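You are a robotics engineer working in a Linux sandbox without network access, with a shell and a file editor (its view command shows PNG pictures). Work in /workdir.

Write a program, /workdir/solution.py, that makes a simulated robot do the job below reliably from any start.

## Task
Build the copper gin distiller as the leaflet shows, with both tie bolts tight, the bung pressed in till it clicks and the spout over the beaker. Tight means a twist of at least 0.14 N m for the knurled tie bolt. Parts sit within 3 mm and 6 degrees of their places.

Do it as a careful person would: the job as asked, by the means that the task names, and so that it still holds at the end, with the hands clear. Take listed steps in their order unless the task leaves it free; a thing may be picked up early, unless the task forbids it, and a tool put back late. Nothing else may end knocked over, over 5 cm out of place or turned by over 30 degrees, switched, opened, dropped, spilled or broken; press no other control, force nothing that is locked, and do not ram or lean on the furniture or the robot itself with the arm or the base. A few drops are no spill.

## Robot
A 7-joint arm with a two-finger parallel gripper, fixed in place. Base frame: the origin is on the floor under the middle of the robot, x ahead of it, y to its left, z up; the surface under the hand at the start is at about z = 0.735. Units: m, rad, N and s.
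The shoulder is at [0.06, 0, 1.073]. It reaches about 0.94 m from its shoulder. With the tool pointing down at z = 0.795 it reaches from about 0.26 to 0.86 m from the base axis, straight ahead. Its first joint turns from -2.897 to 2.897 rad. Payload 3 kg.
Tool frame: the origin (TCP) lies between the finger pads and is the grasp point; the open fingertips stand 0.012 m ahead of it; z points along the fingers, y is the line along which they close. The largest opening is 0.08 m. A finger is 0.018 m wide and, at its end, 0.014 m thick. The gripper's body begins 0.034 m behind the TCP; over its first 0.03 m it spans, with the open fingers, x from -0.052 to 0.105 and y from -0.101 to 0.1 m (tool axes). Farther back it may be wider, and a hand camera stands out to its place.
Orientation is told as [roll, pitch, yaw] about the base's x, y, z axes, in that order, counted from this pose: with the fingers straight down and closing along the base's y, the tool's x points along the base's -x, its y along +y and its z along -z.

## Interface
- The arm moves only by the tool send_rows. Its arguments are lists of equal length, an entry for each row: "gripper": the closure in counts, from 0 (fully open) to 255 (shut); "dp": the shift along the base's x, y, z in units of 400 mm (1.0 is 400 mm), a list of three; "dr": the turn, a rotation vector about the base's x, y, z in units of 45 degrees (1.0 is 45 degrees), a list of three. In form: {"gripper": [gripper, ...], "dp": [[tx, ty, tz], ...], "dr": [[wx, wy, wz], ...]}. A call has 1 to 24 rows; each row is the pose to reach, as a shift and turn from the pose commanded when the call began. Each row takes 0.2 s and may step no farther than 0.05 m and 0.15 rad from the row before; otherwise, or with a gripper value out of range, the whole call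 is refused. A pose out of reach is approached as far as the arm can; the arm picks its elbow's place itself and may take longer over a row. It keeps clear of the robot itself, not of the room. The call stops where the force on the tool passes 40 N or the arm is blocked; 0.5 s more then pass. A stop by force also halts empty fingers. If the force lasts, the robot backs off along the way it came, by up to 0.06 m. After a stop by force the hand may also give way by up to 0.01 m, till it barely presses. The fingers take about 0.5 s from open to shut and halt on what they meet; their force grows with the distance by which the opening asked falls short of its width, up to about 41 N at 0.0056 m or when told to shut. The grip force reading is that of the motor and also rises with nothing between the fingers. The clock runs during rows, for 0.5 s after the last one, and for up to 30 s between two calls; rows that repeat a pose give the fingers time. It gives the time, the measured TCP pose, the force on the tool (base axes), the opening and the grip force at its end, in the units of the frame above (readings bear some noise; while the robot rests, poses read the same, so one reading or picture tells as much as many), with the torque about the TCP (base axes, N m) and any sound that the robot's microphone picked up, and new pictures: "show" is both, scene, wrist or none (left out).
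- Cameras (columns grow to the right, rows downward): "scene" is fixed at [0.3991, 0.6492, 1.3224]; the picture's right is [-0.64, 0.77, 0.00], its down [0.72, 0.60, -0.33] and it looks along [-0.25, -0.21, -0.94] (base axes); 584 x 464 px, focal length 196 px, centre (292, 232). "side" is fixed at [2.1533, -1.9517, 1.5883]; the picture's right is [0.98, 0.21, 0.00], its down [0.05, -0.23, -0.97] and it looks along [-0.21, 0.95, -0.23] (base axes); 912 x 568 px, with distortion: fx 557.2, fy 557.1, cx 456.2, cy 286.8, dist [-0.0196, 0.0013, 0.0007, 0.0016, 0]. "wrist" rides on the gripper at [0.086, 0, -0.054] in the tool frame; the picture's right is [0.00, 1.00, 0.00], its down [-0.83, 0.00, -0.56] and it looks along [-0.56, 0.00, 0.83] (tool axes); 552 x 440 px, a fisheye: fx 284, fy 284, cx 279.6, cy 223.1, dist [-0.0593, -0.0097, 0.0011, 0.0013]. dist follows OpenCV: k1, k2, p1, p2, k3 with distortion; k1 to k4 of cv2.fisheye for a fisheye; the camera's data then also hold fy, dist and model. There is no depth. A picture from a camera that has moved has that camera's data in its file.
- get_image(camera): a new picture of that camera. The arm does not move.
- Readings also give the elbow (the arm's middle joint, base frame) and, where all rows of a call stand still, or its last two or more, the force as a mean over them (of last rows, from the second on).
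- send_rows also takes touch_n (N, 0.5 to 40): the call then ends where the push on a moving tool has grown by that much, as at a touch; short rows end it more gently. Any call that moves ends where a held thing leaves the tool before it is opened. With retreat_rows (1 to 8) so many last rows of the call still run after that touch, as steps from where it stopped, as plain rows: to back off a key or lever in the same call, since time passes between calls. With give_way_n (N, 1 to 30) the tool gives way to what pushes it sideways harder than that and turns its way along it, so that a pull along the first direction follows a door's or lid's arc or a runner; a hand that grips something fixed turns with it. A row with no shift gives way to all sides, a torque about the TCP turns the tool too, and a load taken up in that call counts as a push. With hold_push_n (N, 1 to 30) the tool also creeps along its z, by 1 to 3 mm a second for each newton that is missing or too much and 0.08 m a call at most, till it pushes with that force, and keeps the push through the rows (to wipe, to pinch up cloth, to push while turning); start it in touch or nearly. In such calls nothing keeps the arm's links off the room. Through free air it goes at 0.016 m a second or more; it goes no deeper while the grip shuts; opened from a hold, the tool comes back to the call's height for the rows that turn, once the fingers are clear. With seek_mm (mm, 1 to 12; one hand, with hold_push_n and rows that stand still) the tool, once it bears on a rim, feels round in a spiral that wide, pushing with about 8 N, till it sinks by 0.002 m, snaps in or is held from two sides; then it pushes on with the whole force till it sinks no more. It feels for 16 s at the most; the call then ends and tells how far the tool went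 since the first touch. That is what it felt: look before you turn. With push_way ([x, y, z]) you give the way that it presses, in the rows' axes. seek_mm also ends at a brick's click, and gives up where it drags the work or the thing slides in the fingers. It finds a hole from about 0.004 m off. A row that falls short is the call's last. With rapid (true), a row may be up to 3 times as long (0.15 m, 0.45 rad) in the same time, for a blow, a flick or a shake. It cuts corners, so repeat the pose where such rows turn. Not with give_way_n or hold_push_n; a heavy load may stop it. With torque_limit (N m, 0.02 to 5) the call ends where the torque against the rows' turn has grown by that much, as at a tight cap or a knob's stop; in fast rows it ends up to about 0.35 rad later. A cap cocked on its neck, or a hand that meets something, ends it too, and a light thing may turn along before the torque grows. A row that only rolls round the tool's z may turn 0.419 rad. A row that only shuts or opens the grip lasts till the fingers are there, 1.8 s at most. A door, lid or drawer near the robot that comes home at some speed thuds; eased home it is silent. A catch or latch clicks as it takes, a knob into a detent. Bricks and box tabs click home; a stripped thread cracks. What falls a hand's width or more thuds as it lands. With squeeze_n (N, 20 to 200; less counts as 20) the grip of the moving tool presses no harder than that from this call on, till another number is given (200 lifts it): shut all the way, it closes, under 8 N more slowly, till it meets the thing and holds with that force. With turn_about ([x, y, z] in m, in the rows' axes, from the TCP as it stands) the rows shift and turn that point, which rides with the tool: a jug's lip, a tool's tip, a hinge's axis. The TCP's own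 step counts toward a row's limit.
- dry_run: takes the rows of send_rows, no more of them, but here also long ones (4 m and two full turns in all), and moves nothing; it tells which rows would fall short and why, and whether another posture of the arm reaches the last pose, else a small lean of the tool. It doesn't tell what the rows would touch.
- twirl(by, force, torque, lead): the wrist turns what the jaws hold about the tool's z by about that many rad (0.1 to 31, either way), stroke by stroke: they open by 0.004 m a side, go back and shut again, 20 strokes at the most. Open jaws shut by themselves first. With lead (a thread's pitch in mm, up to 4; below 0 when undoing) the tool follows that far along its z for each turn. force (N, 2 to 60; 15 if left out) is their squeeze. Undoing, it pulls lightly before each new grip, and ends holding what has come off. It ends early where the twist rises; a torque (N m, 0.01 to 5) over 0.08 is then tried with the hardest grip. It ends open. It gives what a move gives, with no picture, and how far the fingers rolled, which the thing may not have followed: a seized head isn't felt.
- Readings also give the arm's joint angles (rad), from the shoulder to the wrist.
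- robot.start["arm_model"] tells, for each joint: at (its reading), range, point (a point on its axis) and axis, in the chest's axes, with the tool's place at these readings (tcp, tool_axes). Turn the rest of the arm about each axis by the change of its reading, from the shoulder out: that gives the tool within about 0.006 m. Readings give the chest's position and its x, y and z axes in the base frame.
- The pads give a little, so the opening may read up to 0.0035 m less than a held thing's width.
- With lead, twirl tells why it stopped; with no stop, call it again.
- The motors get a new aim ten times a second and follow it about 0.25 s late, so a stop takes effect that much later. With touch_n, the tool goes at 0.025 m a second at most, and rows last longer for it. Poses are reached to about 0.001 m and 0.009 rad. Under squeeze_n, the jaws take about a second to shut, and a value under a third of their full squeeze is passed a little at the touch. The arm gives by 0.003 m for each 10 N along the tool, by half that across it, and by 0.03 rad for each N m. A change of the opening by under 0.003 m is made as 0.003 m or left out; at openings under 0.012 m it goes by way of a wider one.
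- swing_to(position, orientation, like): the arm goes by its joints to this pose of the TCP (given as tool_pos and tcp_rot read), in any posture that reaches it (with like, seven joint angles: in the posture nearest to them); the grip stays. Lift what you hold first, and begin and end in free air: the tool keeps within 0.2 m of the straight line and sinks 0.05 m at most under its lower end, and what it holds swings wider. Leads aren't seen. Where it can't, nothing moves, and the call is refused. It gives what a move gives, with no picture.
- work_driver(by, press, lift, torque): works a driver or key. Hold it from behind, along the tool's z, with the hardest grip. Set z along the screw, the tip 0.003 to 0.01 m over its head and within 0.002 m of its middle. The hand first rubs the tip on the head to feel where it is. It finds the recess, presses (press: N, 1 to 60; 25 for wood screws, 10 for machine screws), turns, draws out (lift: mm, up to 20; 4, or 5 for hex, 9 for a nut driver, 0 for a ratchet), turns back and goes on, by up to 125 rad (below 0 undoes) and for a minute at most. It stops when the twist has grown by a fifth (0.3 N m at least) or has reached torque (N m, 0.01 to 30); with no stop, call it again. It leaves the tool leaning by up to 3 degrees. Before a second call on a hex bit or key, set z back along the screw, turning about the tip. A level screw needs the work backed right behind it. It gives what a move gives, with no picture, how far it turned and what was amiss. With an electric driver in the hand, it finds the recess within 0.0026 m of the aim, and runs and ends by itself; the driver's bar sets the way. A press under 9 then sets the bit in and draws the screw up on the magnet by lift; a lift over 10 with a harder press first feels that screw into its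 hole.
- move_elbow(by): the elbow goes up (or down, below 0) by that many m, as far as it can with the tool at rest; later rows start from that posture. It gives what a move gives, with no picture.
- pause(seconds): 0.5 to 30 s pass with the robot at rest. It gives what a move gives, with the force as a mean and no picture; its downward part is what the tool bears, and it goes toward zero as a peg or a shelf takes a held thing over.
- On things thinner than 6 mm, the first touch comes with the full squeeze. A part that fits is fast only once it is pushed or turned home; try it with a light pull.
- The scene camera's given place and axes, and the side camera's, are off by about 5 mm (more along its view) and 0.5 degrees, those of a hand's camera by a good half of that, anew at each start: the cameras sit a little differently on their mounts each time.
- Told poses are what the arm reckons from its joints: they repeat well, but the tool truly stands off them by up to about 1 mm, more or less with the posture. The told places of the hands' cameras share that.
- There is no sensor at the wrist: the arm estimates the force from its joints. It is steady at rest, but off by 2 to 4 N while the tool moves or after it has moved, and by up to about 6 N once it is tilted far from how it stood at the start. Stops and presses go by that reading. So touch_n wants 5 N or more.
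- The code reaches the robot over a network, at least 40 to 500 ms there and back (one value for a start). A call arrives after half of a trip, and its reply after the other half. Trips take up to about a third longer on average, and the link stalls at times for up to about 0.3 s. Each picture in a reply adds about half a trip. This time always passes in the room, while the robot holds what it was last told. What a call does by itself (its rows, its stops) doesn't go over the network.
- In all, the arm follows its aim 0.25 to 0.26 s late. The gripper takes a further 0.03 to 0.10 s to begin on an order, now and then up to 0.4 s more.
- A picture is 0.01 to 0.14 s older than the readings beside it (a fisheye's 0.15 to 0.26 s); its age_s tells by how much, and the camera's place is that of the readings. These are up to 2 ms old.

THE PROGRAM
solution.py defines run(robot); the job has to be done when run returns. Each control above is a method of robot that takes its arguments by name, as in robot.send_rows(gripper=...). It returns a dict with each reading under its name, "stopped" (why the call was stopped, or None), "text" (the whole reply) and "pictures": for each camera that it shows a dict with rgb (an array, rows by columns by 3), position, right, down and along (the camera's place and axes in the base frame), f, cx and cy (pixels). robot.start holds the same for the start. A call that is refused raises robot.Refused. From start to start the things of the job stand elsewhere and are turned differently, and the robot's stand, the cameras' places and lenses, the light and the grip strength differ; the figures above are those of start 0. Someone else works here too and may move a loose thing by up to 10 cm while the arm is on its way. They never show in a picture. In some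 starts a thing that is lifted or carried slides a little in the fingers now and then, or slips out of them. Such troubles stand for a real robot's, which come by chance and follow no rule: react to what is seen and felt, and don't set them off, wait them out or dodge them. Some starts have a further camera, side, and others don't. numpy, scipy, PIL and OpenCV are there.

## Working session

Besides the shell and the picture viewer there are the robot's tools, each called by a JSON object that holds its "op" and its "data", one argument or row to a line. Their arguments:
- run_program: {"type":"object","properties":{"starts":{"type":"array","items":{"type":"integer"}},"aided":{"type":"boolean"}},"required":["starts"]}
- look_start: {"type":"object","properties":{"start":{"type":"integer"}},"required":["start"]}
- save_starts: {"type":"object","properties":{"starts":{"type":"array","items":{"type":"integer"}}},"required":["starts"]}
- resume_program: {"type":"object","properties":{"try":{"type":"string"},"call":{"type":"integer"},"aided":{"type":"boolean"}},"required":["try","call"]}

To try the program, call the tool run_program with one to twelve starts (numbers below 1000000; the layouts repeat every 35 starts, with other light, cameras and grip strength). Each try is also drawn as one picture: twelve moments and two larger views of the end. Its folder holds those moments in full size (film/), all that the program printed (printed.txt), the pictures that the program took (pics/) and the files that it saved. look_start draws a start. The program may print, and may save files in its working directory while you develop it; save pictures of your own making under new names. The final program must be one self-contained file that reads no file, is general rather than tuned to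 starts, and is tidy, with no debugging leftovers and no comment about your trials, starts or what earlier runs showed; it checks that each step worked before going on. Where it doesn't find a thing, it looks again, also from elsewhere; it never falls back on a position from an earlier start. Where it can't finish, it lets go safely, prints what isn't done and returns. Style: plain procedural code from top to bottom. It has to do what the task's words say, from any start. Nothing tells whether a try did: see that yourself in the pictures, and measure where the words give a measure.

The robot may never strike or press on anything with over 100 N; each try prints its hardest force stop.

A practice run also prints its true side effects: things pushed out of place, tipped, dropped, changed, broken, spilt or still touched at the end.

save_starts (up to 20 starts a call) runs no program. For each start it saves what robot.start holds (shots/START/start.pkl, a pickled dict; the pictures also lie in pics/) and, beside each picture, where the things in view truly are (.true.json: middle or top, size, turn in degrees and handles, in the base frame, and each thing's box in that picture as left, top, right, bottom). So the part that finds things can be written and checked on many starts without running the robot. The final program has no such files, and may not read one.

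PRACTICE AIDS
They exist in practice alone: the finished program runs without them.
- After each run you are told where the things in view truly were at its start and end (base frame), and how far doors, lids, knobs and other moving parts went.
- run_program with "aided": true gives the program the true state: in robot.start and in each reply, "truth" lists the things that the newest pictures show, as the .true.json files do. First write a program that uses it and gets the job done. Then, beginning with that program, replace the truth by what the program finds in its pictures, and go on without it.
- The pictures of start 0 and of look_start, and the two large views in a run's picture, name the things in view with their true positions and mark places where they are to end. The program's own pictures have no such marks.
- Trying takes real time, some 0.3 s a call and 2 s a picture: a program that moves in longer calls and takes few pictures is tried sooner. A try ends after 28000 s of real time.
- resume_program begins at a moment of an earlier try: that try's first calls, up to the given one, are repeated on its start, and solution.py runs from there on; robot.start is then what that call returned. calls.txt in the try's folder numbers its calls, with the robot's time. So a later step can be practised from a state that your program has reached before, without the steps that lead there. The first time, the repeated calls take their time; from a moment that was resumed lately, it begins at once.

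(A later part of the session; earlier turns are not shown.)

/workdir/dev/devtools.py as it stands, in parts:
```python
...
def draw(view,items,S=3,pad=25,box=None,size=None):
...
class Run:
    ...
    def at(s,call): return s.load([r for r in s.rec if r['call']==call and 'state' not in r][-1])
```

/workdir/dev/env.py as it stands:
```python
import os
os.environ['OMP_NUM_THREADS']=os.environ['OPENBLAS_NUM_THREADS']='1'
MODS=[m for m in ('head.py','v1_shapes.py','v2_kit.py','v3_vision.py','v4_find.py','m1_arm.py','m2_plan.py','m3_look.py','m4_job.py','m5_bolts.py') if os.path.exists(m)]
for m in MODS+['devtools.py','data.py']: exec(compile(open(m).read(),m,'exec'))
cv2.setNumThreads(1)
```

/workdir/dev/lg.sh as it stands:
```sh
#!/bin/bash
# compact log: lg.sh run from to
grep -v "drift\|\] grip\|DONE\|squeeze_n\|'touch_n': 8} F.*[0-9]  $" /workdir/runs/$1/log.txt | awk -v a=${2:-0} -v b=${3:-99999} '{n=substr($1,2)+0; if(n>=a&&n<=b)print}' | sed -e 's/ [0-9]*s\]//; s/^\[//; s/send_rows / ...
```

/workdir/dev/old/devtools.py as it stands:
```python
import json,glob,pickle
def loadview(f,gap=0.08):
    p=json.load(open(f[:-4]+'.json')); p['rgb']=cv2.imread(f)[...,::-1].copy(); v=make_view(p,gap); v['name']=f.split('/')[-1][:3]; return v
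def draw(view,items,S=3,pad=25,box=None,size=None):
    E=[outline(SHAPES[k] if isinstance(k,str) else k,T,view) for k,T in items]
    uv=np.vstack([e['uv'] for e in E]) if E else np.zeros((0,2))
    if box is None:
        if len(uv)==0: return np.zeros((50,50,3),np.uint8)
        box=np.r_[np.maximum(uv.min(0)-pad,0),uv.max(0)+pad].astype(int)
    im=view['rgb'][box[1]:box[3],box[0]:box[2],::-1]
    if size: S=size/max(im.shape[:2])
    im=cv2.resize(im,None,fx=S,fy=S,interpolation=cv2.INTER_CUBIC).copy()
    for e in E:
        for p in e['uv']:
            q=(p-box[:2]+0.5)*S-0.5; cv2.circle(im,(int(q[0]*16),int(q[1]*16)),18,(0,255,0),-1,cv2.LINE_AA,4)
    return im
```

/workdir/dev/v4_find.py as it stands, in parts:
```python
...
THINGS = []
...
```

```bash
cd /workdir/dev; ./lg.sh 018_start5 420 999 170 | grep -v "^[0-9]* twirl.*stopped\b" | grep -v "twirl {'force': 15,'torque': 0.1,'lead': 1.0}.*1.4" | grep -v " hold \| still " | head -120
```

```text
425 {'touch_n': 6} F [-0.7,2.0,-2.4] gap 0.0214 
425 bolt short 0.1405
432 {'touch_n': 6} F [-0.3,-0.1,-0.3] gap 0.0214 stopped in row 7
432 bolt short 0.0091
435 bolt placed 0.3736 [-0.5,46.3,86.0] tilt 0.6 free 0.4467 [-0.5,46.3,86.0] tilt 0.7
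444 knob 0.6619 [-0.7,46.0,85.5] tilt 0.6 head 0.4101 [0.9,0.0,219.6] tilt 0.2 [1.1,0.5,219.5] tilt 0.0
448 knob 0.6564 [-1.0,46.1,85.3] tilt 0.6 head 0.3837 [0.7,0.3,219.4] tilt 0.1 [1.1,0.5,219.5] tilt 0.0
450 twirl {'force': 15,'torque': 0.1,'lead': 1.0} F [-0.5,-0.9,-0.3] gap 0.0349 {'fingers rolled': 1.396,'strokes': 2} 
452 twirl {'force': 15,'torque': 0.1,'lead': 1.0} F [-2.1,0.2,-0.4] gap 0.0346 {'fingers rolled': 1.396,'strokes': 2} 
454 twirl {'force': 15,'torque': 0.1,'lead': 1.0} F [-1.2,-0.6,-2.1] gap 0.0347 {'fingers rolled': 1.396,'strokes': 2} 
458 twirl {'force': 15,'torque': 0.1,'lead': 1.0} F [-1.3,0.2,-1.5] gap 0.0346 {'fingers rolled': 1.396,'strokes': 2} 
460 twirl {'force': 15,'torque': 0.1,'lead': 1.0} F [1.6,-0.2,-1.6] gap 0.0347 {'fingers rolled': 1.396,'strokes': 2} 
462 twirl {'force': 15,'torque': 0.1,'lead': 1.0} F [-0.9,-0.1,-2.5] gap 0.0349 {'fingers rolled': 1.396,'strokes': 2} 
464 twirl {'force': 15,'torque': 0.1,'lead': 1.0} F [-1.7,-0.4,-2.4] gap 0.0346 {'fingers rolled': 1.396,'strokes': 2} 
466 twirl {'force': 15,'torque': 0.1,'lead': 1.0} F [-0.4,1.5,-0.6] gap 0.0347 {'fingers rolled': 1.396,'strokes': 2} 
468 twirl {'force': 15,'torque': 0.1,'lead': 1.0} F [0.0,0.3,-0.9] gap 0.0349 {'fingers rolled': 1.396,'strokes': 2} 
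472 knob 0.6566 [-1.3,46.1,83.2] tilt 0.6 head 0.3308 [0.2,-0.2,219.4] tilt 0.4 [1.1,0.5,219.5] tilt 0.0
474 twirl {'force': 15,'torque': 0.1,'lead': 1.0} F [0.1,-1.3,-0.7] gap 0.0346 {'fingers rolled': 1.396,'strokes': 2} 
476 twirl {'force': 15,'torque': 0.1,'lead': 1.0} F [-1.6,-1.0,0.1] gap 0.0347 {'fingers rolled': 1.396,'strokes': 2} 
478 twirl {'force': 15,'torque': 0.1,'lead': 1.0} F [-0.4,0.8,-2.6] gap 0.0349 {'fingers rolled': 1.396,'strokes': 2} 
480 twirl {'force': 15,'torque': 0.1,'lead': 1.0} F [-0.5,1.2,-1.1] gap 0.0346 {'fingers rolled': 1.396,'strokes': 2} 
482 twirl {'force': 15,'torque': 0.1,'lead': 1.0} F [0.0,0.9,-0.9] gap 0.0347 {'fingers rolled': 1.396,'strokes': 2} 
484 twirl {'force': 15,'torque': 0.1,'lead': 1.0} F [0.2,-1.0,-1.3] gap 0.0349 {'fingers rolled': 1.396,'strokes': 2} 
486 twirl {'force': 15,'torque': 0.1,'lead': 1.0} F [-0.2,-1.0,-2.1] gap 0.0346 {'fingers rolled': 1.396,'strokes': 2} 
488 twirl {'force': 15,'torque': 0.1,'lead': 1.0} F [-0.3,-1.1,-2.1] gap 0.0347 {'fingers rolled': 1.396,'strokes': 2} 
490 twirl {'force': 15,'torque': 0.1,'lead': 1.0} F [-1.1,-0.5,-1.5] gap 0.0349 {'fingers rolled': 1.396,'strokes': 2} 
492 twirl {'force': 15,'torque': 0.1,'lead': 1.0} F [0.5,0.1,-0.2] gap 0.0346 {'fingers rolled': 1.396,'strokes': 2} 
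496 knob 0.6701 [-1.7,46.5,81.0] tilt 0.6 head 0.3403 [-0.1,0.9,219.8] tilt 0.8 [1.1,0.5,219.5] tilt 0.0
498 twirl {'force': 15,'torque': 0.1,'lead': 1.0} F [0.1,-0.4,-0.7] gap 0.0347 {'fingers rolled': 1.396,'strokes': 2} 
500 twirl {'force': 15,'torque': 0.1,'lead': 1.0} F [-2.3,1.1,-1.2] gap 0.0349 {'fingers rolled': 1.396,'strokes': 2} 
502 twirl {'force': 15,'torque': 0.1,'lead': 1.0} F [0.3,0.7,-1.1] gap 0.0346 {'fingers rolled': 1.396,'strokes': 2} 
504 twirl {'force': 15,'torque': 0.1,'lead': 1.0} F [-1.0,-0.1,-0.5] gap 0.0347 {'fingers rolled': 1.396,'strokes': 2} 
506 twirl {'force': 15,'torque': 0.1,'lead': 1.0} F [-0.5,1.3,-0.9] gap 0.0349 {'fingers rolled': 1.396,'strokes': 2} 
508 twirl {'force': 15,'torque': 0.1,'lead': 1.0} F [1.9,0.1,-2.7] gap 0.0346 {'fingers rolled': 1.396,'strokes': 2} 
510 twirl {'force': 15,'torque': 0.1,'lead': 1.0} F [0.3,0.1,-0.9] gap 0.0347 {'fingers rolled': 1.396,'strokes': 2} 
512 twirl {'force': 15,'torque': 0.1,'lead': 1.0} F [1.0,-0.6,0.7] gap 0.0349 {'fingers rolled': 1.396,'strokes': 2} 
516 twirl {'force': 15,'torque': 0.1,'lead': 1.0} F [1.2,0.8,-1.1] gap 0.0347 {'fingers rolled': 1.396,'strokes': 2} 
520 knob 0.6339 [-2.1,46.7,79.0] tilt 0.6 head 0.3177 [-0.2,1.0,219.6] tilt 0.3 [1.1,0.5,219.5] tilt 0.0
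524 twirl {'force': 15,'torque': 0.1,'lead': 1.0} F [0.9,0.5,-1.7] gap 0.0347 {'fingers rolled': 1.396,'strokes': 2} 
526 twirl {'force': 15,'torque': 0.1,'lead': 1.0} F [-1.0,0.3,-1.1] gap 0.0347 {'fingers rolled': 1.396,'strokes': 2} 
527 turned 46.068 False [-2.1,46.7,78.3] tilt 0.6
535 knob 0.6401 [1.3,-45.4,85.4] tilt 0.4 head 0.3534 [-0.9,1.7,220.5] tilt 0.7 [1.1,0.5,219.5] tilt 0.0
539 knob 0.6416 [1.1,-45.4,85.5] tilt 0.4 head 0.2864 [-0.2,0.8,220.4] tilt 2.6 [1.1,0.5,219.5] tilt 0.0
541 twirl {'force': 15,'torque': 0.1,'lead': 1.0} F [-1.0,-0.7,-0.4] gap 0.0347 {'fingers rolled': 1.396,'strokes': 2} 
543 twirl {'force': 15,'torque': 0.1,'lead': 1.0} F [-0.5,0.5,-1.5] gap 0.0349 {'fingers rolled': 1.396,'strokes': 2} 
545 twirl {'force': 15,'torque': 0.1,'lead': 1.0} F [-0.8,-0.5,-0.6] gap 0.0347 {'fingers rolled': 1.396,'strokes': 2} 
547 twirl {'force': 15,'torque': 0.1,'lead': 1.0} F [-0.2,1.5,1.0] gap 0.0346 {'fingers rolled': 1.396,'strokes': 2} 
549 twirl {'force': 15,'torque': 0.1,'lead': 1.0} F [-1.0,0.3,-1.8] gap 0.0349 {'fingers rolled': 1.396,'strokes': 2} 
553 twirl {'force': 15,'torque': 0.1,'lead': 1.0} F [-0.7,0.1,-1.7] gap 0.0346 {'fingers rolled': 1.396,'strokes': 2} 
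555 twirl {'force': 15,'torque': 0.1,'lead': 1.0} F [-0.1,-0.5,-0.9] gap 0.0349 {'fingers rolled': 1.396,'strokes': 2} 
557 twirl {'force': 15,'torque': 0.1,'lead': 1.0} F [-1.0,-0.8,0.0] gap 0.0347 {'fingers rolled': 1.396,'strokes': 2} 
559 twirl {'force': 15,'torque': 0.1,'lead': 1.0} F [-0.8,2.8,-1.2] gap 0.0346 {'fingers rolled': 1.396,'strokes': 2} 
563 knob 0.638 [1.1,-45.9,83.4] tilt 0.4 head 0.3381 [-0.9,0.7,220.5] tilt 1.9 [1.1,0.5,219.5] tilt 0.0
565 twirl {'force': 15,'torque': 0.1,'lead': 1.0} F [-1.7,0.9,-1.6] gap 0.0349 {'fingers rolled': 1.396,'strokes': 2} 
567 twirl {'force': 15,'torque': 0.1,'lead': 1.0} F [-2.0,2.3,-0.9] gap 0.0347 {'fingers rolled': 1.396,'strokes': 2} 
569 twirl {'force': 15,'torque': 0.1,'lead': 1.0} F [-1.0,1.3,-2.6] gap 0.0346 {'fingers rolled': 1.396,'strokes': 2} 
571 twirl {'force': 15,'torque': 0.1,'lead': 1.0} F [-1.7,1.2,-0.8] gap 0.0349 {'fingers rolled': 1.396,'strokes': 2} 
573 twirl {'force': 15,'torque': 0.1,'lead': 1.0} F [-1.1,0.9,-1.9] gap 0.0349 {'fingers rolled': 1.396,'strokes': 2} 
575 twirl {'force': 15,'torque': 0.1,'lead': 1.0} F [-0.3,1.8,-2.4] gap 0.0346 {'fingers rolled': 1.396,'strokes': 2} 
577 twirl {'force': 15,'torque': 0.1,'lead': 1.0} F [-2.0,1.9,0.2] gap 0.0349 {'fingers rolled': 1.396,'strokes': 2} 
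579 twirl {'force': 15,'torque': 0.1,'lead': 1.0} F [-1.3,0.4,-2.0] gap 0.0349 {'fingers rolled': 1.396,'strokes': 2} 
581 twirl {'force': 15,'torque': 0.1,'lead': 1.0} F [0.0,1.3,-1.1] gap 0.0346 {'fingers rolled': 1.396,'strokes': 2} 
583 twirl {'force': 15,'torque': 0.1,'lead': 1.0} F [0.2,1.0,-1.8] gap 0.0349 {'fingers rolled': 1.396,'strokes': 2} 
587 knob 0.6296 [1.2,-46.1,81.2] tilt 0.4 head 0.2609 [-0.7,0.5,220.4] tilt 1.8 [1.1,0.5,219.5] tilt 0.0
589 twirl {'force': 15,'torque': 0.1,'lead': 1.0} F [0.0,-0.3,0.5] gap 0.0349 {'fingers rolled': 1.396,'strokes': 2} 
591 twirl {'force': 15,'torque': 0.1,'lead': 1.0} F [-0.9,0.7,-1.8] gap 0.0346 {'fingers rolled': 1.396,'strokes': 2} 
593 twirl {'force': 15,'torque': 0.1,'lead': 1.0} F [-0.2,0.1,-0.3] gap 0.0349 {'fingers rolled': 1.396,'strokes': 2} 
595 twirl {'force': 15,'torque': 0.1,'lead': 1.0} F [-1.6,0.4,-1.5] gap 0.0349 {'fingers rolled': 1.396,'strokes': 2} 
597 twirl {'force': 15,'torque': 0.1,'lead': 1.0} F [-1.8,0.9,-0.8] gap 0.0346 {'fingers rolled': 1.396,'strokes': 2} 
599 twirl {'force': 15,'torque': 0.1,'lead': 1.0} F [-1.1,-0.2,-0.1] gap 0.0349 {'fingers rolled': 1.396,'strokes': 2} 
601 twirl {'force': 15,'torque': 0.1,'lead': 1.0} F [-0.8,0.7,0.2] gap 0.0349 {'fingers rolled': 1.396,'strokes': 2} 
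603 twirl {'force': 15,'torque': 0.1,'lead': 1.0} F [-1.0,0.3,-1.8] gap 0.0346 {'fingers rolled': 1.396,'strokes': 2} 
605 twirl {'force': 15,'torque': 0.1,'lead': 1.0} F [-0.8,1.6,-2.2] gap 0.0349 {'fingers rolled': 1.396,'strokes': 2} 
607 twirl {'force': 15,'torque': 0.1,'lead': 1.0} F [-0.3,0.7,0.2] gap 0.0349 {'fingers rolled': 1.396,'strokes': 2} 
611 knob 0.5858 [1.3,-46.3,78.7] tilt 0.4 head 0.2834 [-0.6,0.2,219.5] tilt 0.4 [1.1,0.5,219.5] tilt 0.0
613 twirl {'force': 15,'torque': 0.1,'lead': 1.0} F [-3.4,-5.1,0.3] gap 0.0338 {'fingers rolled': 1.239,'strokes': 3} the twist at the wrist rose to the torque asked for
614 turned 43.119 True [1.3,-46.3,78.5] tilt 0.4
622 knob 0.6117 [1.0,-46.3,78.4] tilt 0.4 head 0.3127 [-0.9,0.8,219.1] tilt 0.7 [1.1,0.5,219.5] tilt 0.0
626 knob 0.6097 [1.2,-46.5,78.7] tilt 0.4 head 0.2833 [-0.2,0.1,219.6] tilt 0.2 [1.1,0.5,219.5] tilt 0.0
628 twirl {'force': 15,'torque': 0.1,'lead': 1.0} F [-1.2,0.1,-0.7] gap 0.0346 {'fingers rolled': 0.035,'strokes': 2} the twist at the wrist rose to the torque asked for
629 turned 0.035 True [1.2,-46.5,78.6] tilt 0.4
637 knob 0.5956 [-1.4,46.1,78.0] tilt 0.6 head 0.3818 [-0.8,0.3,219.0] tilt 0.7 [1.1,0.5,219.5] tilt 0.0
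641 knob 0.5931 [-1.5,45.9,78.1] tilt 0.6 head 0.2971 [-0.9,0.2,219.3] tilt 0.3 [1.1,0.5,219.5] tilt 0.0
643 twirl {'force': 15,'torque': 0.22,'lead': 1.0} F [-1.9,1.5,-0.9] gap 0.0347 {'fingers rolled': 1.396,'strokes': 2} 
645 twirl {'force': 15,'torque': 0.22,'lead': 1.0} F [-0.6,1.7,0.2] gap 0.0347 {'fingers rolled': 0.297,'strokes': 2} the twist at the wrist rose to the torque asked for
646 turned 1.693 True [-1.5,45.9,77.8] tilt 0.6
654 knob 0.6356 [1.2,-46.2,78.5] tilt 0.4 head 0.3136 [-0.7,0.7,219.1] tilt 0.7 [1.1,0.5,219.5] tilt 0.0
658 knob 0.6186 [1.0,-46.5,78.6] tilt 0.4 head 0.2817 [-0.8,0.1,219.4] tilt 0.3 [1.1,0.5,219.5] tilt 0.0
660 twirl {'force': 15,'torque': 0.22,'lead': 1.0} F [-0.9,1.1,0.0] gap 0.0349 {'fingers rolled': 1.396,'strokes': 2} 
662 twirl {'force': 15,'torque': 0.22,'lead': 1.0} F [-1.1,0.7,-0.4] gap 0.0346 {'fingers rolled': 0.035,'strokes': 2} the twist at the wrist rose to the torque asked for
663 turned 1.431 True [1.0,-46.5,78.4] tilt 0.4
671 knob 0.628 [-1.3,45.8,78.1] tilt 0.6 head 0.3818 [-0.4,-0.0,219.1] tilt 0.5 [1.1,0.5,219.5] tilt 0.0
675 knob 0.5964 [-1.3,45.8,78.1] tilt 0.6 head 0.2868 [-0.8,0.0,219.3] tilt 0.3 [1.1,0.5,219.5] tilt 0.0
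677 twirl {'force': 15,'torque': 0.22,'lead': 1.0} F [-1.3,1.6,-1.1] gap 0.0346 {'fingers rolled': 0.262,'strokes': 2} the twist at the wrist rose to the torque asked for
678 turned 0.262 True [-1.3,45.8,78.1] tilt 0.6
678 FASTEN True
683 confirm condenser True 0.6 d [0.0,0.7,-0.0] [393.7,-215.7,-0.2] tilt 0.0
686 confirm condenser True 0.66 d [0.1,0.1,-0.1] [393.7,-215.6,-0.2] tilt 0.0
698 {'touch_n': 6} F [-0.8,-0.6,-2.5] gap 0.02 stopped in row 17
698 condenser short 0.0002
701 condenser placed 0.5134 [125.8,0.0,89.1] tilt 0.0 free 0.5462 [125.0,-0.2,88.8] tilt 0.3
706 confirm pipe True 0.8 d [0.2,-0.1,0.7] [306.7,-123.6,0.2] tilt 0.0
709 confirm pipe True 0.82 d [2.3,-2.3,0.1] [310.0,-123.5,0.2] tilt 0.0
720 {'touch_n': 6} F [1.6,0.2,1.0] gap 0.0108 
720 pipe short 0.0
723 pipe placed 0.5675 [63.9,0.6,250.5] tilt 0.0 free 0.6566 [62.9,2.4,246.5] tilt 1.8
723 END cpu 144.938231236
```

```bash
cd /workdir/dev; ./lg.sh 018_start0 240 999 170 | head -70; echo ======; ./lg.sh 018_start1 50 999 900 | head -30; grep "grip" ../runs/018_start1/log.txt; echo =====;  ./lg.sh 018_start2 50 999 170 | head -70
```

```text
243 hold glass 0.68 d [0.4,0.1,0.0] rot [0.0,0.2,-0.0]
243 still d [-0.1,0.1,0.4] plate [-0.7,1.3,117.6] tilt 0.0
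245 hold glass 0.68 d [0.4,-0.1,-0.3] rot [-0.0,0.0,-0.0]
245 still d [-0.1,-0.0,0.4] plate [-0.6,1.2,117.6] tilt 0.0
247 {'touch_n': 6} F [-0.5,-0.9,0.7] gap 0.0532 stopped in row 5
247 glass short -0.0002
250 still d [0.0,0.0,0.0] glass [0.1,0.8,126.5] tilt 0.0
250 glass placed 0.6737 [0.1,0.8,126.5] tilt 0.0 free 0.6971 [0.1,0.7,126.4] tilt 0.4
255 confirm plate True 0.8 d [-0.6,-0.5,0.8] [-129.0,-249.7,-1.9] tilt 20.4
258 confirm plate True 0.68 d [-0.1,-0.2,0.6] [-129.0,-250.0,-1.3] tilt 19.9
264 hold plate 0.56 d [-0.3,-0.1,0.0] rot [0.0,0.1,0.0]
264 still d [0.4,-0.3,0.1] glass [0.2,0.9,126.5] tilt 0.0
266 hold plate 0.6 d [0.1,-0.1,0.5] rot [0.0,-0.1,0.0]
266 still d [-0.1,-0.2,-0.0] glass [0.2,0.9,126.5] tilt 0.0
268 {'touch_n': 6} F [0.8,-0.5,4.6] gap 0.0108 
268 plate short -0.0005
271 still d [0.0,0.2,-0.1] plate [-0.5,0.6,150.6] tilt 0.0
271 plate placed 0.68 [-0.5,0.6,150.6] tilt 0.0 free 0.7169 [-0.6,0.8,150.3] tilt 0.2
275 confirm cap True 0.58 d [-0.3,0.4,-0.5] [-400.0,22.2,-5.6] tilt 12.8
278 confirm cap True 0.45 d [0.1,0.3,0.8] [-398.5,22.0,-4.3] tilt 24.8
279 {} F [0.5,-0.4,1.4] gap 0.0329 {'out of reach,approached as far as the arm can': 'row 9 (row 9: the arm is stretched; short by 0.003 m and 0.035 rad)'} 
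283 {} F [-0.7,0.3,-0.2] gap 0.0 {'heard': 'thud'} stopped in row 10: the held thing left the tool
283 travel False 0.3s
283 LOST cap [-82.3,54.9,192.4] tilt 3.6
291 stock 1s cap 0.44 [-99.9,81.8,-3.5] tilt 22.0; MISSING []
291 File "solution.py",line 1350,in run try: _run(_Robot(robot)) File "solution.py",line 1299,in run do_step(robot,*step) File "solution.py",line 1207,in do_step assert n
291 END cpu 100.435501726
======
55 stock 47s condenser 0.44 [483.9,-52.6,-0.2] tilt 0.4; pipe 0.48 [305.1,-124.9,-0.7] tilt 0.0; bolt 0.50 [400.2,50.1,-1.0] tilt 1.2; bolt 0.49 [460.0,49.7,-0.9] tilt 1.2; head 0.47 [344.0,-43.0,0.4] tilt 0.0; chamber 0.53 [234.9,35.0,-0.4] tilt 0.0; plate 0.48 [102.9,143.2,-8.9] tilt 0.0; plate 0.45 [143.5,-155.2,0.1] tilt 0.0; plate 0.44 [-144.6,-54.8,7.3] tilt 0.8; glass 0.55 [-304.7,-55.0,0.0] tilt 0.0; glass 0.54 [-304.7,-144.7,-0.2] tilt 0.0; glass 0.47 [-361.8,41.6,0.9] tilt 0.5; bung 0.70 [-109.8,-136.8,-0.2] tilt 0.0; cap 0.34 [-245.5,-58.8,0.1] tilt 0.0; cap 0.29 [-224.8,-144.7,-0.1] tilt 0.0; cap 0.28 [-173.0,-134.7,-0.0] tilt 0.0; thermometer 0.72 [538.5,35.8,-8.8] tilt 0.0; basket 0.51 [9.5,-129.3,0.1] tilt 0.0; beaker 0.43 [156.5,-229.3,0.5] tilt 0.6; MISSING []
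55 survey []
59 confirm beaker True 0.58 d [-0.2,0.5,-0.4] [156.2,-229.3,0.2] tilt 0.1
62 confirm beaker True 0.49 d [-0.2,0.4,-0.2] [155.6,-229.1,-0.0] tilt 0.3
69 hold beaker 0.62 d [0.1,0.0,-0.1] rot [0.0,-0.3,0.0]
69 still d [0.2,0.1,-0.1]
71 hold beaker 0.67 d [0.2,0.0,0.1] rot [0.0,-0.0,0.0]
71 still d [-0.0,0.1,-0.0]
73 {'touch_n': 6} F [0.4,-0.1,1.8] gap 0.0397 
73 beaker short 0.0001
76 still d [-0.1,0.0,-0.3] beaker [125.0,-52.0,14.0] tilt 0.0
76 beaker placed 0.6499 [125.0,-52.0,14.0] tilt 0.0 free 0.6767 [125.2,-52.0,14.0] tilt 0.2
76 File "solution.py",line 1350,in run try: _run(_Robot(robot)) File "solution.py",line 1299,in run do_step(robot,*step) File "solution.py",line 1207,in do_step assert np.isfinite(cost) AssertionError
76 END cpu 67.171532465
[55 82s] grip beaker 0.6 lean -30 0.7s
[76 144s] grip thermometer inf lean -60 0.6s
=====
54 stock 47s condenser 0.49 [461.9,-139.0,-0.1] tilt 0.0; pipe 0.57 [305.6,-125.0,-0.5] tilt 0.0; bolt 0.56 [400.3,50.0,-0.9] tilt 1.2; bolt 0.50 [460.0,49.7,-0.6] tilt 1
54 survey []
58 confirm beaker True 0.6 d [-0.2,-0.0,-0.6] [182.1,-241.3,0.1] tilt 0.5
61 confirm beaker True 0.61 d [0.1,0.3,0.3] [181.9,-240.8,0.3] tilt 0.2
68 hold beaker 0.58 d [0.1,0.2,0.2] rot [-0.1,-0.1,-0.0]
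68 still d [-0.1,-0.3,-0.5]
69 {'touch_n': 8} F [-0.8,-0.2,-0.4] gap 0.0403 stopped in row 10: the arm was blocked
70 hold beaker 0.59 d [-0.0,0.1,0.0] rot [-0.0,-0.0,-0.0]
70 still d [0.0,-0.0,-0.4]
71 {'touch_n': 8} F [-0.8,-0.2,-0.4] gap 0.0403 {'out of reach,approached as far as the arm can': 'row 1 (row 1: joint 1,7 at its end (1 is at the shoulder); short by 0.0
72 {'touch_n': 6} F [-0.9,-0.2,-0.3] gap 0.0403 {'out of reach,approached as far as the arm can': 'row 2 (row 2: joint 1,7 at its end (1 is at the shoulder); short by 0.0
72 beaker short 0.0493
73 {} F [-0.9,-0.2,-0.4] gap 0.0403 {'out of reach,approached as far as the arm can': 'row 1 (row 1: joint 1,7 at its end (1 is at the shoulder); short by 0.004 m and 0.0
74 hold beaker 0.59 d [0.0,0.0,0.0] rot [-0.0,0.1,-0.0]
74 still d [-0.0,0.0,-0.2]
75 {'touch_n': 8} F [-0.9,-0.2,-0.4] gap 0.0403 {'out of reach,approached as far as the arm can': 'row 1 (row 1: joint 1,7 at its end (1 is at the shoulder); short by 0.0
76 {'touch_n': 6} F [-0.9,-0.1,-0.4] gap 0.0403 {'out of reach,approached as far as the arm can': 'row 3 (row 3: joint 1,7 at its end (1 is at the shoulder); short by 0.0
76 beaker short 0.0495
77 {} F [-0.9,-0.2,-0.4] gap 0.0403 {'out of reach,approached as far as the arm can': 'row 1 (row 1: joint 1,7 at its end (1 is at the shoulder); short by 0.004 m and 0.0
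78 hold beaker 0.59 d [-0.0,0.0,-0.0] rot [-0.0,-0.1,-0.0]
78 still d [-0.0,-0.0,-0.0]
79 {'touch_n': 8} F [-0.9,-0.2,-0.5] gap 0.0403 {'out of reach,approached as far as the arm can': 'row 1 (row 1: joint 1,7 at its end (1 is at the shoulder); short by 0.0
80 {'touch_n': 6} F [-0.8,-0.2,-0.4] gap 0.0403 {'out of reach,approached as far as the arm can': 'row 3 (row 3: joint 1,7 at its end (1 is at the shoulder); short by 0.0
80 beaker short 0.0495
81 {} F [-0.8,-0.2,-0.4] gap 0.0403 {'out of reach,approached as far as the arm can': 'row 1 (row 1: joint 1,7 at its end (1 is at the shoulder); short by 0.004 m and 0.0
82 hold beaker 0.59 d [-0.0,0.0,0.0] rot [-0.0,-0.0,-0.0]
82 still d [-0.0,0.0,-0.0]
83 {'touch_n': 8} F [-0.9,-0.2,-0.4] gap 0.0403 {'out of reach,approached as far as the arm can': 'row 1 (row 1: joint 1,7 at its end (1 is at the shoulder); short by 0.0
84 {'touch_n': 6} F [-0.9,-0.2,-0.3] gap 0.0403 {'out of reach,approached as far as the arm can': 'row 3 (row 3: joint 1,7 at its end (1 is at the shoulder); short by 0.0
84 beaker short 0.0495
85 {} F [-0.9,-0.2,-0.5] gap 0.0403 {'out of reach,approached as far as the arm can': 'row 1 (row 1: joint 1,7 at its end (1 is at the shoulder); short by 0.004 m and 0.0
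86 hold beaker 0.59 d [0.0,0.0,0.0] rot [-0.0,0.0,-0.0]
86 still d [-0.0,-0.0,-0.0]
87 {'touch_n': 8} F [-0.8,-0.3,-0.5] gap 0.0403 {'out of reach,approached as far as the arm can': 'row 1 (row 1: joint 1,7 at its end (1 is at the shoulder); short by 0.0
88 {'touch_n': 6} F [-0.9,-0.3,-0.4] gap 0.0403 {'out of reach,approached as far as the arm can': 'row 3 (row 3: joint 1,7 at its end (1 is at the shoulder); short by 0.0
88 beaker short 0.0495
89 {} F [-0.9,-0.3,-0.4] gap 0.0403 {'out of reach,approached as far as the arm can': 'row 1 (row 1: joint 1,7 at its end (1 is at the shoulder); short by 0.004 m and 0.0
90 hold beaker 0.59 d [-0.0,0.1,0.0] rot [-0.0,-0.0,-0.0]
90 still d [-0.0,0.0,0.0]
91 {'touch_n': 8} F [-0.9,-0.3,-0.5] gap 0.0403 {'out of reach,approached as far as the arm can': 'row 1 (row 1: joint 1,7 at its end (1 is at the shoulder); short by 0.0
92 {'touch_n': 6} F [-0.9,-0.2,-0.6] gap 0.0403 {'out of reach,approached as far as the arm can': 'row 3 (row 3: joint 1,7 at its end (1 is at the shoulder); short by 0.0
92 beaker short 0.0495
93 {} F [-0.9,-0.2,-0.5] gap 0.0403 {'out of reach,approached as far as the arm can': 'row 1 (row 1: joint 1,7 at its end (1 is at the shoulder); short by 0.004 m and 0.0
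94 hold beaker 0.59 d [-0.0,-0.0,-0.0] rot [-0.0,0.0,-0.0]
94 still d [-0.0,0.0,-0.0]
95 {'touch_n': 8} F [-0.9,-0.3,-0.5] gap 0.0403 {'out of reach,approached as far as the arm can': 'row 1 (row 1: joint 1,7 at its end (1 is at the shoulder); short by 0.0
96 {'touch_n': 6} F [-0.8,-0.2,-0.5] gap 0.0403 {'out of reach,approached as far as the arm can': 'row 3 (row 3: joint 1,7 at its end (1 is at the shoulder); short by 0.0
96 beaker short 0.0495
97 {} F [-0.9,-0.2,-0.5] gap 0.0403 {'out of reach,approached as far as the arm can': 'row 1 (row 1: joint 1,7 at its end (1 is at the shoulder); short by 0.004 m and 0.0
98 hold beaker 0.58 d [0.0,0.1,0.0] rot [-0.0,-0.0,-0.0]
98 still d [0.0,-0.0,0.0]
99 {'touch_n': 8} F [-0.9,-0.3,-0.4] gap 0.0403 {'out of reach,approached as far as the arm can': 'row 1 (row 1: joint 1,7 at its end (1 is at the shoulder); short by 0.0
100 {'touch_n': 6} F [-0.8,-0.2,-0.6] gap 0.0403 {'out of reach,approached as far as the arm can': 'row 3 (row 3: joint 1,7 at its end (1 is at the shoulder); short by 0.
100 beaker short 0.0495
101 {} F [-0.8,-0.2,-0.6] gap 0.0403 {'out of reach,approached as far as the arm can': 'row 1 (row 1: joint 1,7 at its end (1 is at the shoulder); short by 0.004 m and 0.
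102 hold beaker 0.59 d [-0.0,-0.0,-0.0] rot [-0.0,-0.0,-0.0]
102 still d [-0.0,0.0,-0.0]
103 {'touch_n': 8} F [-0.8,-0.2,-0.5] gap 0.0403 {'out of reach,approached as far as the arm can': 'row 1 (row 1: joint 1,7 at its end (1 is at the shoulder); short by 0.
104 {'touch_n': 6} F [-0.8,-0.2,-0.6] gap 0.0403 {'out of reach,approached as far as the arm can': 'row 3 (row 3: joint 1,7 at its end (1 is at the shoulder); short by 0.
104 beaker short 0.0495
105 {} F [-0.8,-0.2,-0.5] gap 0.0403 {'out of reach,approached as far as the arm can': 'row 1 (row 1: joint 1,7 at its end (1 is at the shoulder); short by 0.004 m and 0.
106 hold beaker 0.58 d [0.0,0.0,0.0] rot [-0.0,0.0,-0.0]
106 still d [0.0,0.0,0.0]
107 {'touch_n': 8} F [-0.8,-0.3,-0.5] gap 0.0403 {'out of reach,approached as far as the arm can': 'row 1 (row 1: joint 1,7 at its end (1 is at the shoulder); short by 0.
108 {'touch_n': 6} F [-0.8,-0.2,-0.5] gap 0.0403 {'out of reach,approached as far as the arm can': 'row 3 (row 3: joint 1,7 at its end (1 is at the shoulder); short by 0.
108 beaker short 0.0495
109 {} F [-0.7,-0.2,-0.5] gap 0.0403 {'out of reach,approached as far as the arm can': 'row 1 (row 1: joint 1,7 at its end (1 is at the shoulder); short by 0.004 m and 0.
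109 File "solution.py",line 1350,in run try: _run(_Robot(robot)) File "solution.py",line 1299,in run do_step(robot,*step) File "solution.py",line 1217,in do_step raise Ru
109 END cpu 67.479722178
```

```bash
cd /workdir/dev; ./lg.sh 018_start6 125 999 170 | head -90; echo ======; ./lg.sh 018_start7 370 999 170 | grep -v "'strokes': 2} $" | head -110
```

```text
125 confirm bung True 0.88 d [-0.2,0.0,-0.1] [137.7,-175.4,0.6] tilt 0.0
128 confirm bung True 0.85 d [0.1,0.1,-0.3] [137.6,-175.3,0.3] tilt 0.0
134 hold bung 0.67 d [-0.1,0.0,0.2] rot [-0.0,0.6,-0.0]
134 still d [-0.1,0.0,-0.0]
136 hold bung 0.64 d [0.1,-0.0,-0.2] rot [-0.0,0.3,-0.0]
136 still d [0.1,-0.0,-0.1]
138 {'touch_n': 6} F [-1.0,0.0,-0.5] gap 0.0227 stopped in row 6
138 bung short 0.0073
141 still d [-0.2,0.0,0.1] bung [-39.6,26.5,87.0] tilt 0.0
141 bung placed 0.8124 [-39.6,26.5,87.0] tilt 0.0 free 0.8478 [-39.6,26.6,86.9] tilt 0.1
146 {'touch_n': 20} F [-0.7,-0.4,-1.7] gap 0.0 stopped in row 13
146 bung 0.0041 None
148 {'touch_n': 28} F [-1.7,-0.7,3.3] gap 0.0 {'heard': 'snap'} stopped in row 17
148 bung 0.0003 snap
154 confirm plate True 0.66 d [0.2,-0.1,-0.4] [-251.4,-229.4,0.2] tilt 0.4
157 confirm plate True 0.62 d [0.1,0.1,0.1] [-251.5,-229.4,0.4] tilt 0.2
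164 hold plate 0.64 d [-0.0,-0.0,-0.2] rot [0.0,0.0,-0.0]
164 still d [0.0,0.1,0.3]
166 hold plate 0.62 d [-0.0,0.1,0.0] rot [-0.0,-0.1,0.0]
166 still d [0.0,-0.1,-0.1]
168 {'touch_n': 6} F [-0.8,-0.6,2.5] gap 0.0107 
168 plate short 0.0004
171 still d [0.1,0.0,-0.1] plate [-0.6,0.2,84.3] tilt 0.0
171 plate placed 0.5012 [-0.6,0.2,84.3] tilt 0.0 free 0.5297 [-0.6,0.3,84.6] tilt 0.6
176 confirm cap True 0.82 d [0.4,0.0,-0.2] [-242.4,-74.1,0.4] tilt 0.0
179 confirm cap False 0.13 d [0.0,0.0,0.0] [-242.4,-74.1,0.4] tilt 0.0
187 stock 1s cap 0.48 [-206.7,12.2,0.7] tilt 0.0; MISSING []
192 confirm cap True 0.85 d [0.5,0.2,-0.3] [-206.9,12.6,0.4] tilt 0.0
195 confirm cap True 0.79 d [0.3,0.0,-0.0] [-206.9,12.9,0.3] tilt 0.0
201 hold cap 0.44 d [0.7,-0.0,-0.3] rot [0.3,2.7,-0.2]
201 still d [0.3,-0.0,-0.1] plate [0.1,0.7,84.4] tilt 0.0
203 hold cap 0.38 d [-1.4,-0.0,-5.2] rot [-0.1,-3.1,0.4]
203 still d [-0.0,0.0,-0.1] plate [0.1,0.7,84.4] tilt 0.0
205 {'touch_n': 6} F [-0.5,-1.8,0.2] gap 0.021 stopped in row 6
205 cap short 0.0063
207 hold cap 0.36 d [-2.2,-0.1,-3.9] rot [-0.0,-1.8,0.1]
207 still d [-0.1,-0.1,0.1] plate [0.1,0.8,84.5] tilt 0.0
209 {'touch_n': 6} F [-0.3,-2.8,1.3] gap 0.021 stopped in row 5
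209 cap short 0.01
211 hold cap 0.46 d [-0.6,-0.0,-4.9] rot [-0.1,-3.7,0.4]
211 still d [0.2,0.1,0.0] plate [-0.3,0.8,84.4] tilt 0.0
212 {'touch_n': 8} F [0.1,-0.4,-0.2] gap 0.021 stopped in row 3
213 {'touch_n': 6} F [0.1,0.5,0.0] gap 0.021 stopped in row 4
213 cap short 0.0145
215 hold cap 0.45 d [-3.7,0.4,-4.1] rot [-0.1,-2.5,0.5]
215 still d [0.0,0.1,-0.2] plate [-0.3,0.7,84.5] tilt 0.0
216 {'touch_n': 8} F [-0.5,-0.6,1.7] gap 0.021 stopped in row 2
217 {'touch_n': 6} F [0.2,-1.0,1.6] gap 0.021 stopped in row 3
217 cap short 0.0179
219 hold cap 0.44 d [0.6,-0.5,-2.0] rot [0.0,-3.8,-0.4]
219 still d [0.0,0.3,0.0] plate [-0.4,0.6,84.5] tilt 0.0
220 {'touch_n': 8} F [-0.3,-1.3,-0.3] gap 0.021 stopped in row 3
221 {'touch_n': 6} F [-0.5,-1.5,1.3] gap 0.021 stopped in row 3
221 cap short 0.0183
223 hold cap 0.37 d [-0.4,-0.2,-4.2] rot [0.2,-3.5,0.4]
223 still d [0.0,-0.0,-0.1] plate [-0.3,0.8,84.5] tilt 0.0
224 {'touch_n': 8} F [-1.4,-0.8,1.9] gap 0.021 stopped in row 2
225 {'touch_n': 6} F [0.0,-1.2,-0.2] gap 0.021 stopped in row 3
225 cap short 0.021
227 hold cap 0.38 d [-3.9,0.0,-1.3] rot [0.3,1.9,-0.2]
227 still d [-0.1,0.0,0.1] plate [-0.1,0.9,84.5] tilt 0.0
228 {'touch_n': 8} F [0.2,-1.0,-1.0] gap 0.0212 stopped in row 3
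229 {'touch_n': 6} F [-1.1,-1.3,-1.9] gap 0.0212 stopped in row 3
229 cap short 0.0208
231 hold cap 0.36 d [-2.4,0.1,0.6] rot [-0.1,1.4,0.4]
231 still d [-0.1,-0.1,0.0] plate [0.1,0.8,84.5] tilt 0.0
232 {'touch_n': 8} F [-0.5,-0.3,0.2] gap 0.0212 stopped in row 2
233 {'touch_n': 6} F [0.0,-0.2,-0.8] gap 0.0212 stopped in row 3
233 cap short 0.0195
235 hold cap 0.41 d [-2.0,0.3,-0.6] rot [0.1,-3.8,0.0]
235 still d [0.1,0.0,0.0] plate [-0.1,0.8,84.5] tilt 0.0
236 {'touch_n': 8} F [-1.6,-0.4,0.9] gap 0.0212 stopped in row 3
237 {'touch_n': 6} F [-1.7,-0.6,0.0] gap 0.0212 stopped in row 3
237 cap short 0.0194
239 hold cap 0.41 d [-0.9,0.2,-0.4] rot [-0.0,0.3,-0.0]
239 still d [0.1,0.1,0.0] plate [-0.3,0.8,84.5] tilt 0.0
240 {'touch_n': 8} F [-0.1,-1.5,-0.3] gap 0.0212 stopped in row 3
241 {'touch_n': 6} F [-1.0,-1.2,-0.7] gap 0.0212 stopped in row 3
241 cap short 0.0196
242 {} F [0.1,-1.2,1.0] gap 0.0212 stopped in row 2: the force on the tool passed its limit at 40 N (the readings are from after the stop)
242 File "solution.py",line 1350,in run try: _run(_Robot(robot)) File "solution.py",line 1299,in run do_step(robot,*step) File "solution.py",line 1217,in do_step raise Ru
242 END cpu 83.458390818
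======
372 confirm head True 0.63 d [0.2,0.2,0.2] [330.3,68.4,-0.7] tilt 0.0
380 hold head 0.57 d [-0.3,0.2,-0.3] rot [-0.1,0.2,-0.0]
380 still d [0.2,-0.2,-0.4] chamber [0.9,0.5,183.5] tilt 0.0
382 hold head 0.57 d [0.3,0.0,0.0] rot [-0.0,0.0,0.0]
382 still d [-0.1,-0.1,-0.3] chamber [0.8,0.5,183.4] tilt 0.0
384 {'touch_n': 6} F [0.5,0.4,4.6] gap 0.0197 
384 head short 0.0002
387 still d [0.1,0.0,-0.1] head [0.3,0.4,219.4] tilt 0.0
387 head placed 0.5357 [0.3,0.4,219.4] tilt 0.0 free 0.5509 [0.2,0.3,219.3] tilt 0.1
391 confirm bolt True 0.53 d [-0.0,0.2,0.4] [460.3,49.4,-0.6] tilt 1.2
394 confirm bolt True 0.48 d [-0.1,-0.0,-0.1] [460.3,49.4,-0.7] tilt 1.2
401 hold bolt 0.64 d [0.5,0.4,0.6] rot [-0.0,-0.0,0.0]
401 still d [-0.5,-0.1,0.2] head [-0.1,0.4,219.4] tilt 0.0
403 hold bolt 0.65 d [-0.1,-0.0,-0.1] rot [-0.0,0.0,-0.0]
403 still d [-0.0,0.2,0.2] head [-0.2,0.5,219.4] tilt 0.0
405 {'touch_n': 6} F [1.6,-1.7,-1.6] gap 0.0215 
405 bolt short 0.1399
406 hold bolt 0.66 d [-0.2,0.0,-0.2] rot [0.0,0.0,-0.0]
406 still d [-0.3,0.0,0.2] head [-0.1,0.6,219.4] tilt 0.0
408 hold bolt 0.44 d [0.2,0.2,-0.3] rot [0.0,-0.0,0.0]
408 still d [0.2,0.1,0.2] head [-0.1,0.6,219.4] tilt 0.0
410 hold bolt 0.45 d [0.1,-0.0,0.2] rot [-0.0,-0.0,0.0]
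410 still d [0.1,0.1,-0.2] head [-0.1,0.6,219.4] tilt 0.0
412 {'touch_n': 6} F [1.1,-2.3,-0.8] gap 0.0215 stopped in row 5
412 bolt short 0.0091
415 still d [-0.6,-0.1,0.0] bolt [0.4,-46.7,86.1] tilt 0.2
415 bolt placed 0.3201 [0.4,-46.7,86.1] tilt 0.2 free 0.5071 [0.2,-46.0,86.3] tilt 0.4
420 confirm bolt True 0.56 d [-0.1,-0.2,0.1] [400.0,50.3,-1.9] tilt 1.1
423 confirm bolt True 0.5 d [-0.1,0.1,0.4] [400.1,50.2,-1.5] tilt 1.1
431 hold bolt 0.59 d [0.3,0.4,-0.6] rot [-0.0,0.0,0.0]
431 still d [0.1,0.7,0.1] head [0.5,0.5,219.4] tilt 0.0
433 hold bolt 0.59 d [0.4,-0.0,-0.4] rot [0.0,-0.0,0.0]
433 still d [0.2,-0.2,-0.0] head [1.0,0.3,219.4] tilt 0.0
435 {'touch_n': 6} F [1.4,-4.0,-0.4] gap 0.0215 
435 bolt short 0.1402
436 hold bolt 0.6 d [0.2,0.0,0.3] rot [0.0,0.0,-0.0]
436 still d [-0.1,-0.0,-0.0] head [0.9,0.0,219.4] tilt 0.0
438 hold bolt 0.52 d [0.3,0.4,-0.6] rot [-0.0,0.0,0.0]
438 still d [-0.0,-0.5,-0.1] head [0.9,-0.1,219.4] tilt 0.0
440 hold bolt 0.55 d [1.0,-0.3,-0.4] rot [-0.0,0.0,0.0]
440 still d [0.0,-0.0,-0.2] head [0.6,-0.4,219.5] tilt 0.0
442 {'touch_n': 6} F [7.2,-6.4,-1.5] gap 0.0215 stopped in row 7
442 bolt short 0.0103
444 hold bolt 0.52 d [-0.0,0.1,-0.0] rot [0.0,-0.0,0.0]
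444 still d [-0.2,0.0,-0.2] head [0.6,-0.5,219.6] tilt 0.0
446 {'touch_n': 6} F [1.9,-2.0,1.6] gap 0.0215 stopped in row 6
446 bolt short 0.0119
448 hold bolt 0.44 d [-0.1,-0.2,0.5] rot [-0.0,0.0,0.0]
448 still d [-0.1,-0.1,0.0] head [0.7,-0.5,219.6] tilt 0.0
450 {'touch_n': 6} F [0.7,-2.0,0.0] gap 0.0215 stopped in row 6
450 bolt short 0.0113
452 hold bolt 0.51 d [0.2,0.1,-0.1] rot [-0.0,-0.0,0.0]
452 still d [0.0,0.1,-0.0] head [0.3,-0.6,219.6] tilt 0.0
454 {'touch_n': 6} F [1.6,-2.2,-0.7] gap 0.0215 stopped in row 7
454 bolt short 0.0114
456 hold bolt 0.42 d [0.1,0.0,0.0] rot [-0.0,0.0,0.0]
456 still d [0.1,0.1,-0.0] head [0.3,-0.8,219.7] tilt 0.0
458 {'touch_n': 6} F [4.7,-7.6,1.3] gap 0.0215 
458 bolt short 0.0065
461 still d [-0.1,0.1,-0.1] bolt [-0.9,46.3,83.6] tilt 0.3
461 bolt placed 0.2496 [-0.9,46.3,83.6] tilt 0.3 free 0.3435 [-1.0,45.9,83.6] tilt 0.7
470 knob 0.425 [-1.5,44.7,79.2] tilt 0.3 head 0.4016 [-0.7,-0.8,219.6] tilt 0.1 [0.3,-0.8,219.7] tilt 0.0
474 knob 0.5167 [-1.7,44.2,78.9] tilt 0.3 head 0.3362 [-1.0,-0.8,219.4] tilt 0.2 [0.3,-0.8,219.7] tilt 0.0
479 turned 2.792 False [-1.7,44.2,78.4] tilt 0.3
487 knob 0.6609 [0.1,-46.6,85.6] tilt 0.2 head 0.3474 [-0.1,-0.7,219.6] tilt 0.2 [0.3,-0.8,219.7] tilt 0.0
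491 knob 0.6617 [0.2,-46.5,85.6] tilt 0.2 head 0.3215 [-0.0,-0.9,219.9] tilt 0.1 [0.3,-0.8,219.7] tilt 0.0
515 knob 0.6498 [0.0,-46.7,83.1] tilt 0.2 head 0.3176 [0.4,-0.7,219.5] tilt 0.7 [0.3,-0.8,219.7] tilt 0.0
539 knob 0.6405 [-0.1,-46.7,81.0] tilt 0.2 head 0.3187 [-0.1,-0.9,219.9] tilt 1.2 [0.3,-0.8,219.7] tilt 0.0
563 knob 0.6128 [-0.1,-46.7,78.8] tilt 0.2 head 0.2611 [0.6,0.4,219.5] tilt 1.1 [0.3,-0.8,219.7] tilt 0.0
568 turned 44.672 False [-0.1,-46.7,78.4] tilt 0.2
576 knob 0.5919 [-0.1,-47.1,78.1] tilt 0.2 head 0.3403 [0.9,-1.3,219.4] tilt 0.7 [0.3,-0.8,219.7] tilt 0.0
580 knob 0.626 [-0.1,-47.2,78.5] tilt 0.2 head 0.2554 [0.6,-1.1,219.8] tilt 1.5 [0.3,-0.8,219.7] tilt 0.0
594 twirl {'force': 15,'torque': 0.1,'lead': 1.0} F [-3.5,-0.7,-0.9] gap 0.0339 {'fingers rolled': 1.239,'strokes': 3} the twist at the wrist rose to the torque asked for
595 turned 9.615 True [-0.1,-47.2,76.9] tilt 0.2
603 knob 0.0439 [-3.0,46.1,82.2] tilt 0.3 head 0.1421 [-2.1,-0.3,218.7] tilt 1.4 [0.3,-0.8,219.7] tilt 0.0
604 turned 0 False [-3.0,46.1,82.2] tilt 0.3
611 knob 0.6702 [0.0,-47.0,76.8] tilt 0.2 head 0.1762 [0.6,0.8,221.4] tilt 0.9 [0.3,-0.8,219.7] tilt 0.0
615 knob 0.6945 [-0.1,-47.3,77.0] tilt 0.2 head 0.1245 [0.7,-0.1,220.2] tilt 1.8 [0.3,-0.8,219.7] tilt 0.0
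621 twirl {'force': 15,'torque': 0.22,'lead': 1.0} F [2.1,-1.6,-0.3] gap 0.0348 {'fingers rolled': 0.524,'strokes': 2} the twist at the wrist rose to the torque asked for
622 turned 3.316 True [-0.1,-47.3,76.5] tilt 0.2
630 knob 0.0601 [-5.2,43.1,81.0] tilt 0.3 head 0.1386 [-0.1,1.0,219.7] tilt 0.1 [0.3,-0.8,219.7] tilt 0.0
631 turned 0 False [-5.2,43.1,81.0] tilt 0.3
638 knob 0.6643 [0.0,-47.2,76.6] tilt 0.2 head 0.1902 [0.0,-0.1,219.4] tilt 2.6 [0.3,-0.8,219.7] tilt 0.0
642 knob 0.6775 [-0.2,-47.1,76.4] tilt 0.2 head 0.1579 [0.5,-1.2,219.4] tilt 2.0 [0.3,-0.8,219.7] tilt 0.0
644 twirl {'force': 15,'torque': 0.22,'lead': 1.0} F [-0.4,-2.7,-0.9] gap 0.0339 {'fingers rolled': 0.035,'strokes': 2} the twist at the wrist rose to the torque asked fo
645 turned 0.035 True [-0.2,-47.1,76.4] tilt 0.2
653 knob 0.1004 [-6.4,43.5,82.7] tilt 0.3 head 0.1403 [1.1,-1.5,219.6] tilt 0.4 [0.3,-0.8,219.7] tilt 0.0
654 turned 0 False [-6.4,43.5,82.7] tilt 0.3
661 knob 0.6797 [-0.1,-47.2,76.5] tilt 0.2 head 0.1912 [0.9,0.5,220.4] tilt 2.8 [0.3,-0.8,219.7] tilt 0.0
665 knob 0.6956 [-0.3,-47.2,76.5] tilt 0.2 head 0.1686 [1.1,-1.8,220.7] tilt 1.0 [0.3,-0.8,219.7] tilt 0.0
667 twirl {'force': 15,'torque': 0.22,'lead': 1.0} F [-1.5,-1.6,-0.4] gap 0.0339 {'fingers rolled': 0.157,'strokes': 2} the twist at the wrist rose to the torque asked fo
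668 turned 0.157 True [-0.3,-47.2,76.5] tilt 0.2
676 knob 0.0787 [-8.2,45.8,85.7] tilt 0.3 head 0.1362 [0.5,-1.4,218.1] tilt 2.0 [0.3,-0.8,219.7] tilt 0.0
677 turned 0 False [-8.2,45.8,85.7] tilt 0.3
677 FASTEN False
681 confirm condenser True 0.62 d [0.4,0.2,-0.6] [412.0,-221.8,-0.4] tilt 0.0
684 confirm condenser True 0.65 d [-0.3,0.0,0.1] [412.2,-222.1,-0.3] tilt 0.0
690 hold condenser 0.51 d [-0.1,-0.3,0.5] rot [0.2,0.1,0.1]
690 still d [-0.7,0.4,-0.3]
692 hold condenser 0.55 d [-0.4,-0.1,0.1] rot [0.1,-0.1,0.1]
692 still d [-0.4,0.2,-0.2]
694 {'touch_n': 6} F [-0.9,-1.7,-2.2] gap 0.0209 stopped in row 17
694 condenser short 0.0008
697 still d [0.0,-0.2,-0.2] condenser [126.1,-0.7,89.3] tilt 0.0
697 condenser placed 0.4932 [126.1,-0.7,89.3] tilt 0.0 free 0.535 [125.9,-1.1,89.5] tilt 0.1
701 confirm pipe True 0.79 d [-0.7,-0.6,-2.6] [305.3,-123.0,-2.5] tilt 0.2
704 confirm pipe True 0.76 d [1.3,1.5,2.8] [303.2,-123.2,0.2] tilt 0.0
711 hold pipe 0.55 d [-1.9,0.6,-0.6] rot [-1.0,-3.2,-0.2]
711 still d [0.6,-0.2,0.1] head [0.5,-0.7,219.7] tilt 0.0 condenser [125.9,-1.1,89.3] tilt 0.0
713 hold pipe 0.61 d [0.2,0.2,0.0] rot [-0.2,0.4,0.0]
```

```bash
cd /workdir/dev; cat mont.py; cat > tmp.py <<'E'
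exec(open('env.py').read())
R=Run('018_start6'); ims=[]
for c in (201,203,207,211):
    v=R.at(c); t=[t for t in THINGS if t['kind']=='cap' and 'hold' in t][0]
    ims.append(draw(v,[],box=(200,130,360,290),size=400)); 
    ims.append(draw(v,[('cap',t['T'])],box=(200,130,360,290),size=400))
cv2.imwrite('m1.png',np.vstack([np.hstack(ims[0::2]),np.hstack(ims[1::2])]))
E
python tmp.py
```

```text
import sys, cv2, numpy as np
def mont(files, cols, out, scale=1.0, labels=None):
    ims=[cv2.imread(f) if isinstance(f,str) else f for f in files]
    ims=[cv2.resize(i,None,fx=scale,fy=scale,interpolation=cv2.INTER_CUBIC if scale>1 else cv2.INTER_AREA) for i in ims]
    h=max(i.shape[0] for i in ims); w=max(i.shape[1] for i in ims)
    rows=(len(ims)+cols-1)//cols
    M=np.zeros((rows*h,cols*w,3),np.uint8)
    for k,i in enumerate(ims):
        i=i.copy()
        cv2.putText(i,str(labels[k] if labels else k),(5,16),cv2.FONT_HERSHEY_SIMPLEX,0.5,(0,255,0),1)
        M[(k//cols)*h:(k//cols)*h+i.shape[0],(k%cols)*w:(k%cols)*w+i.shape[1]]=i
    cv2.imwrite(out,M)
if __name__=='__main__':
    mont(sys.argv[4:],int(sys.argv[2]),sys.argv[1],float(sys.argv[3]),[f.split('/')[-1] for f in sys.argv[4:]])
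```

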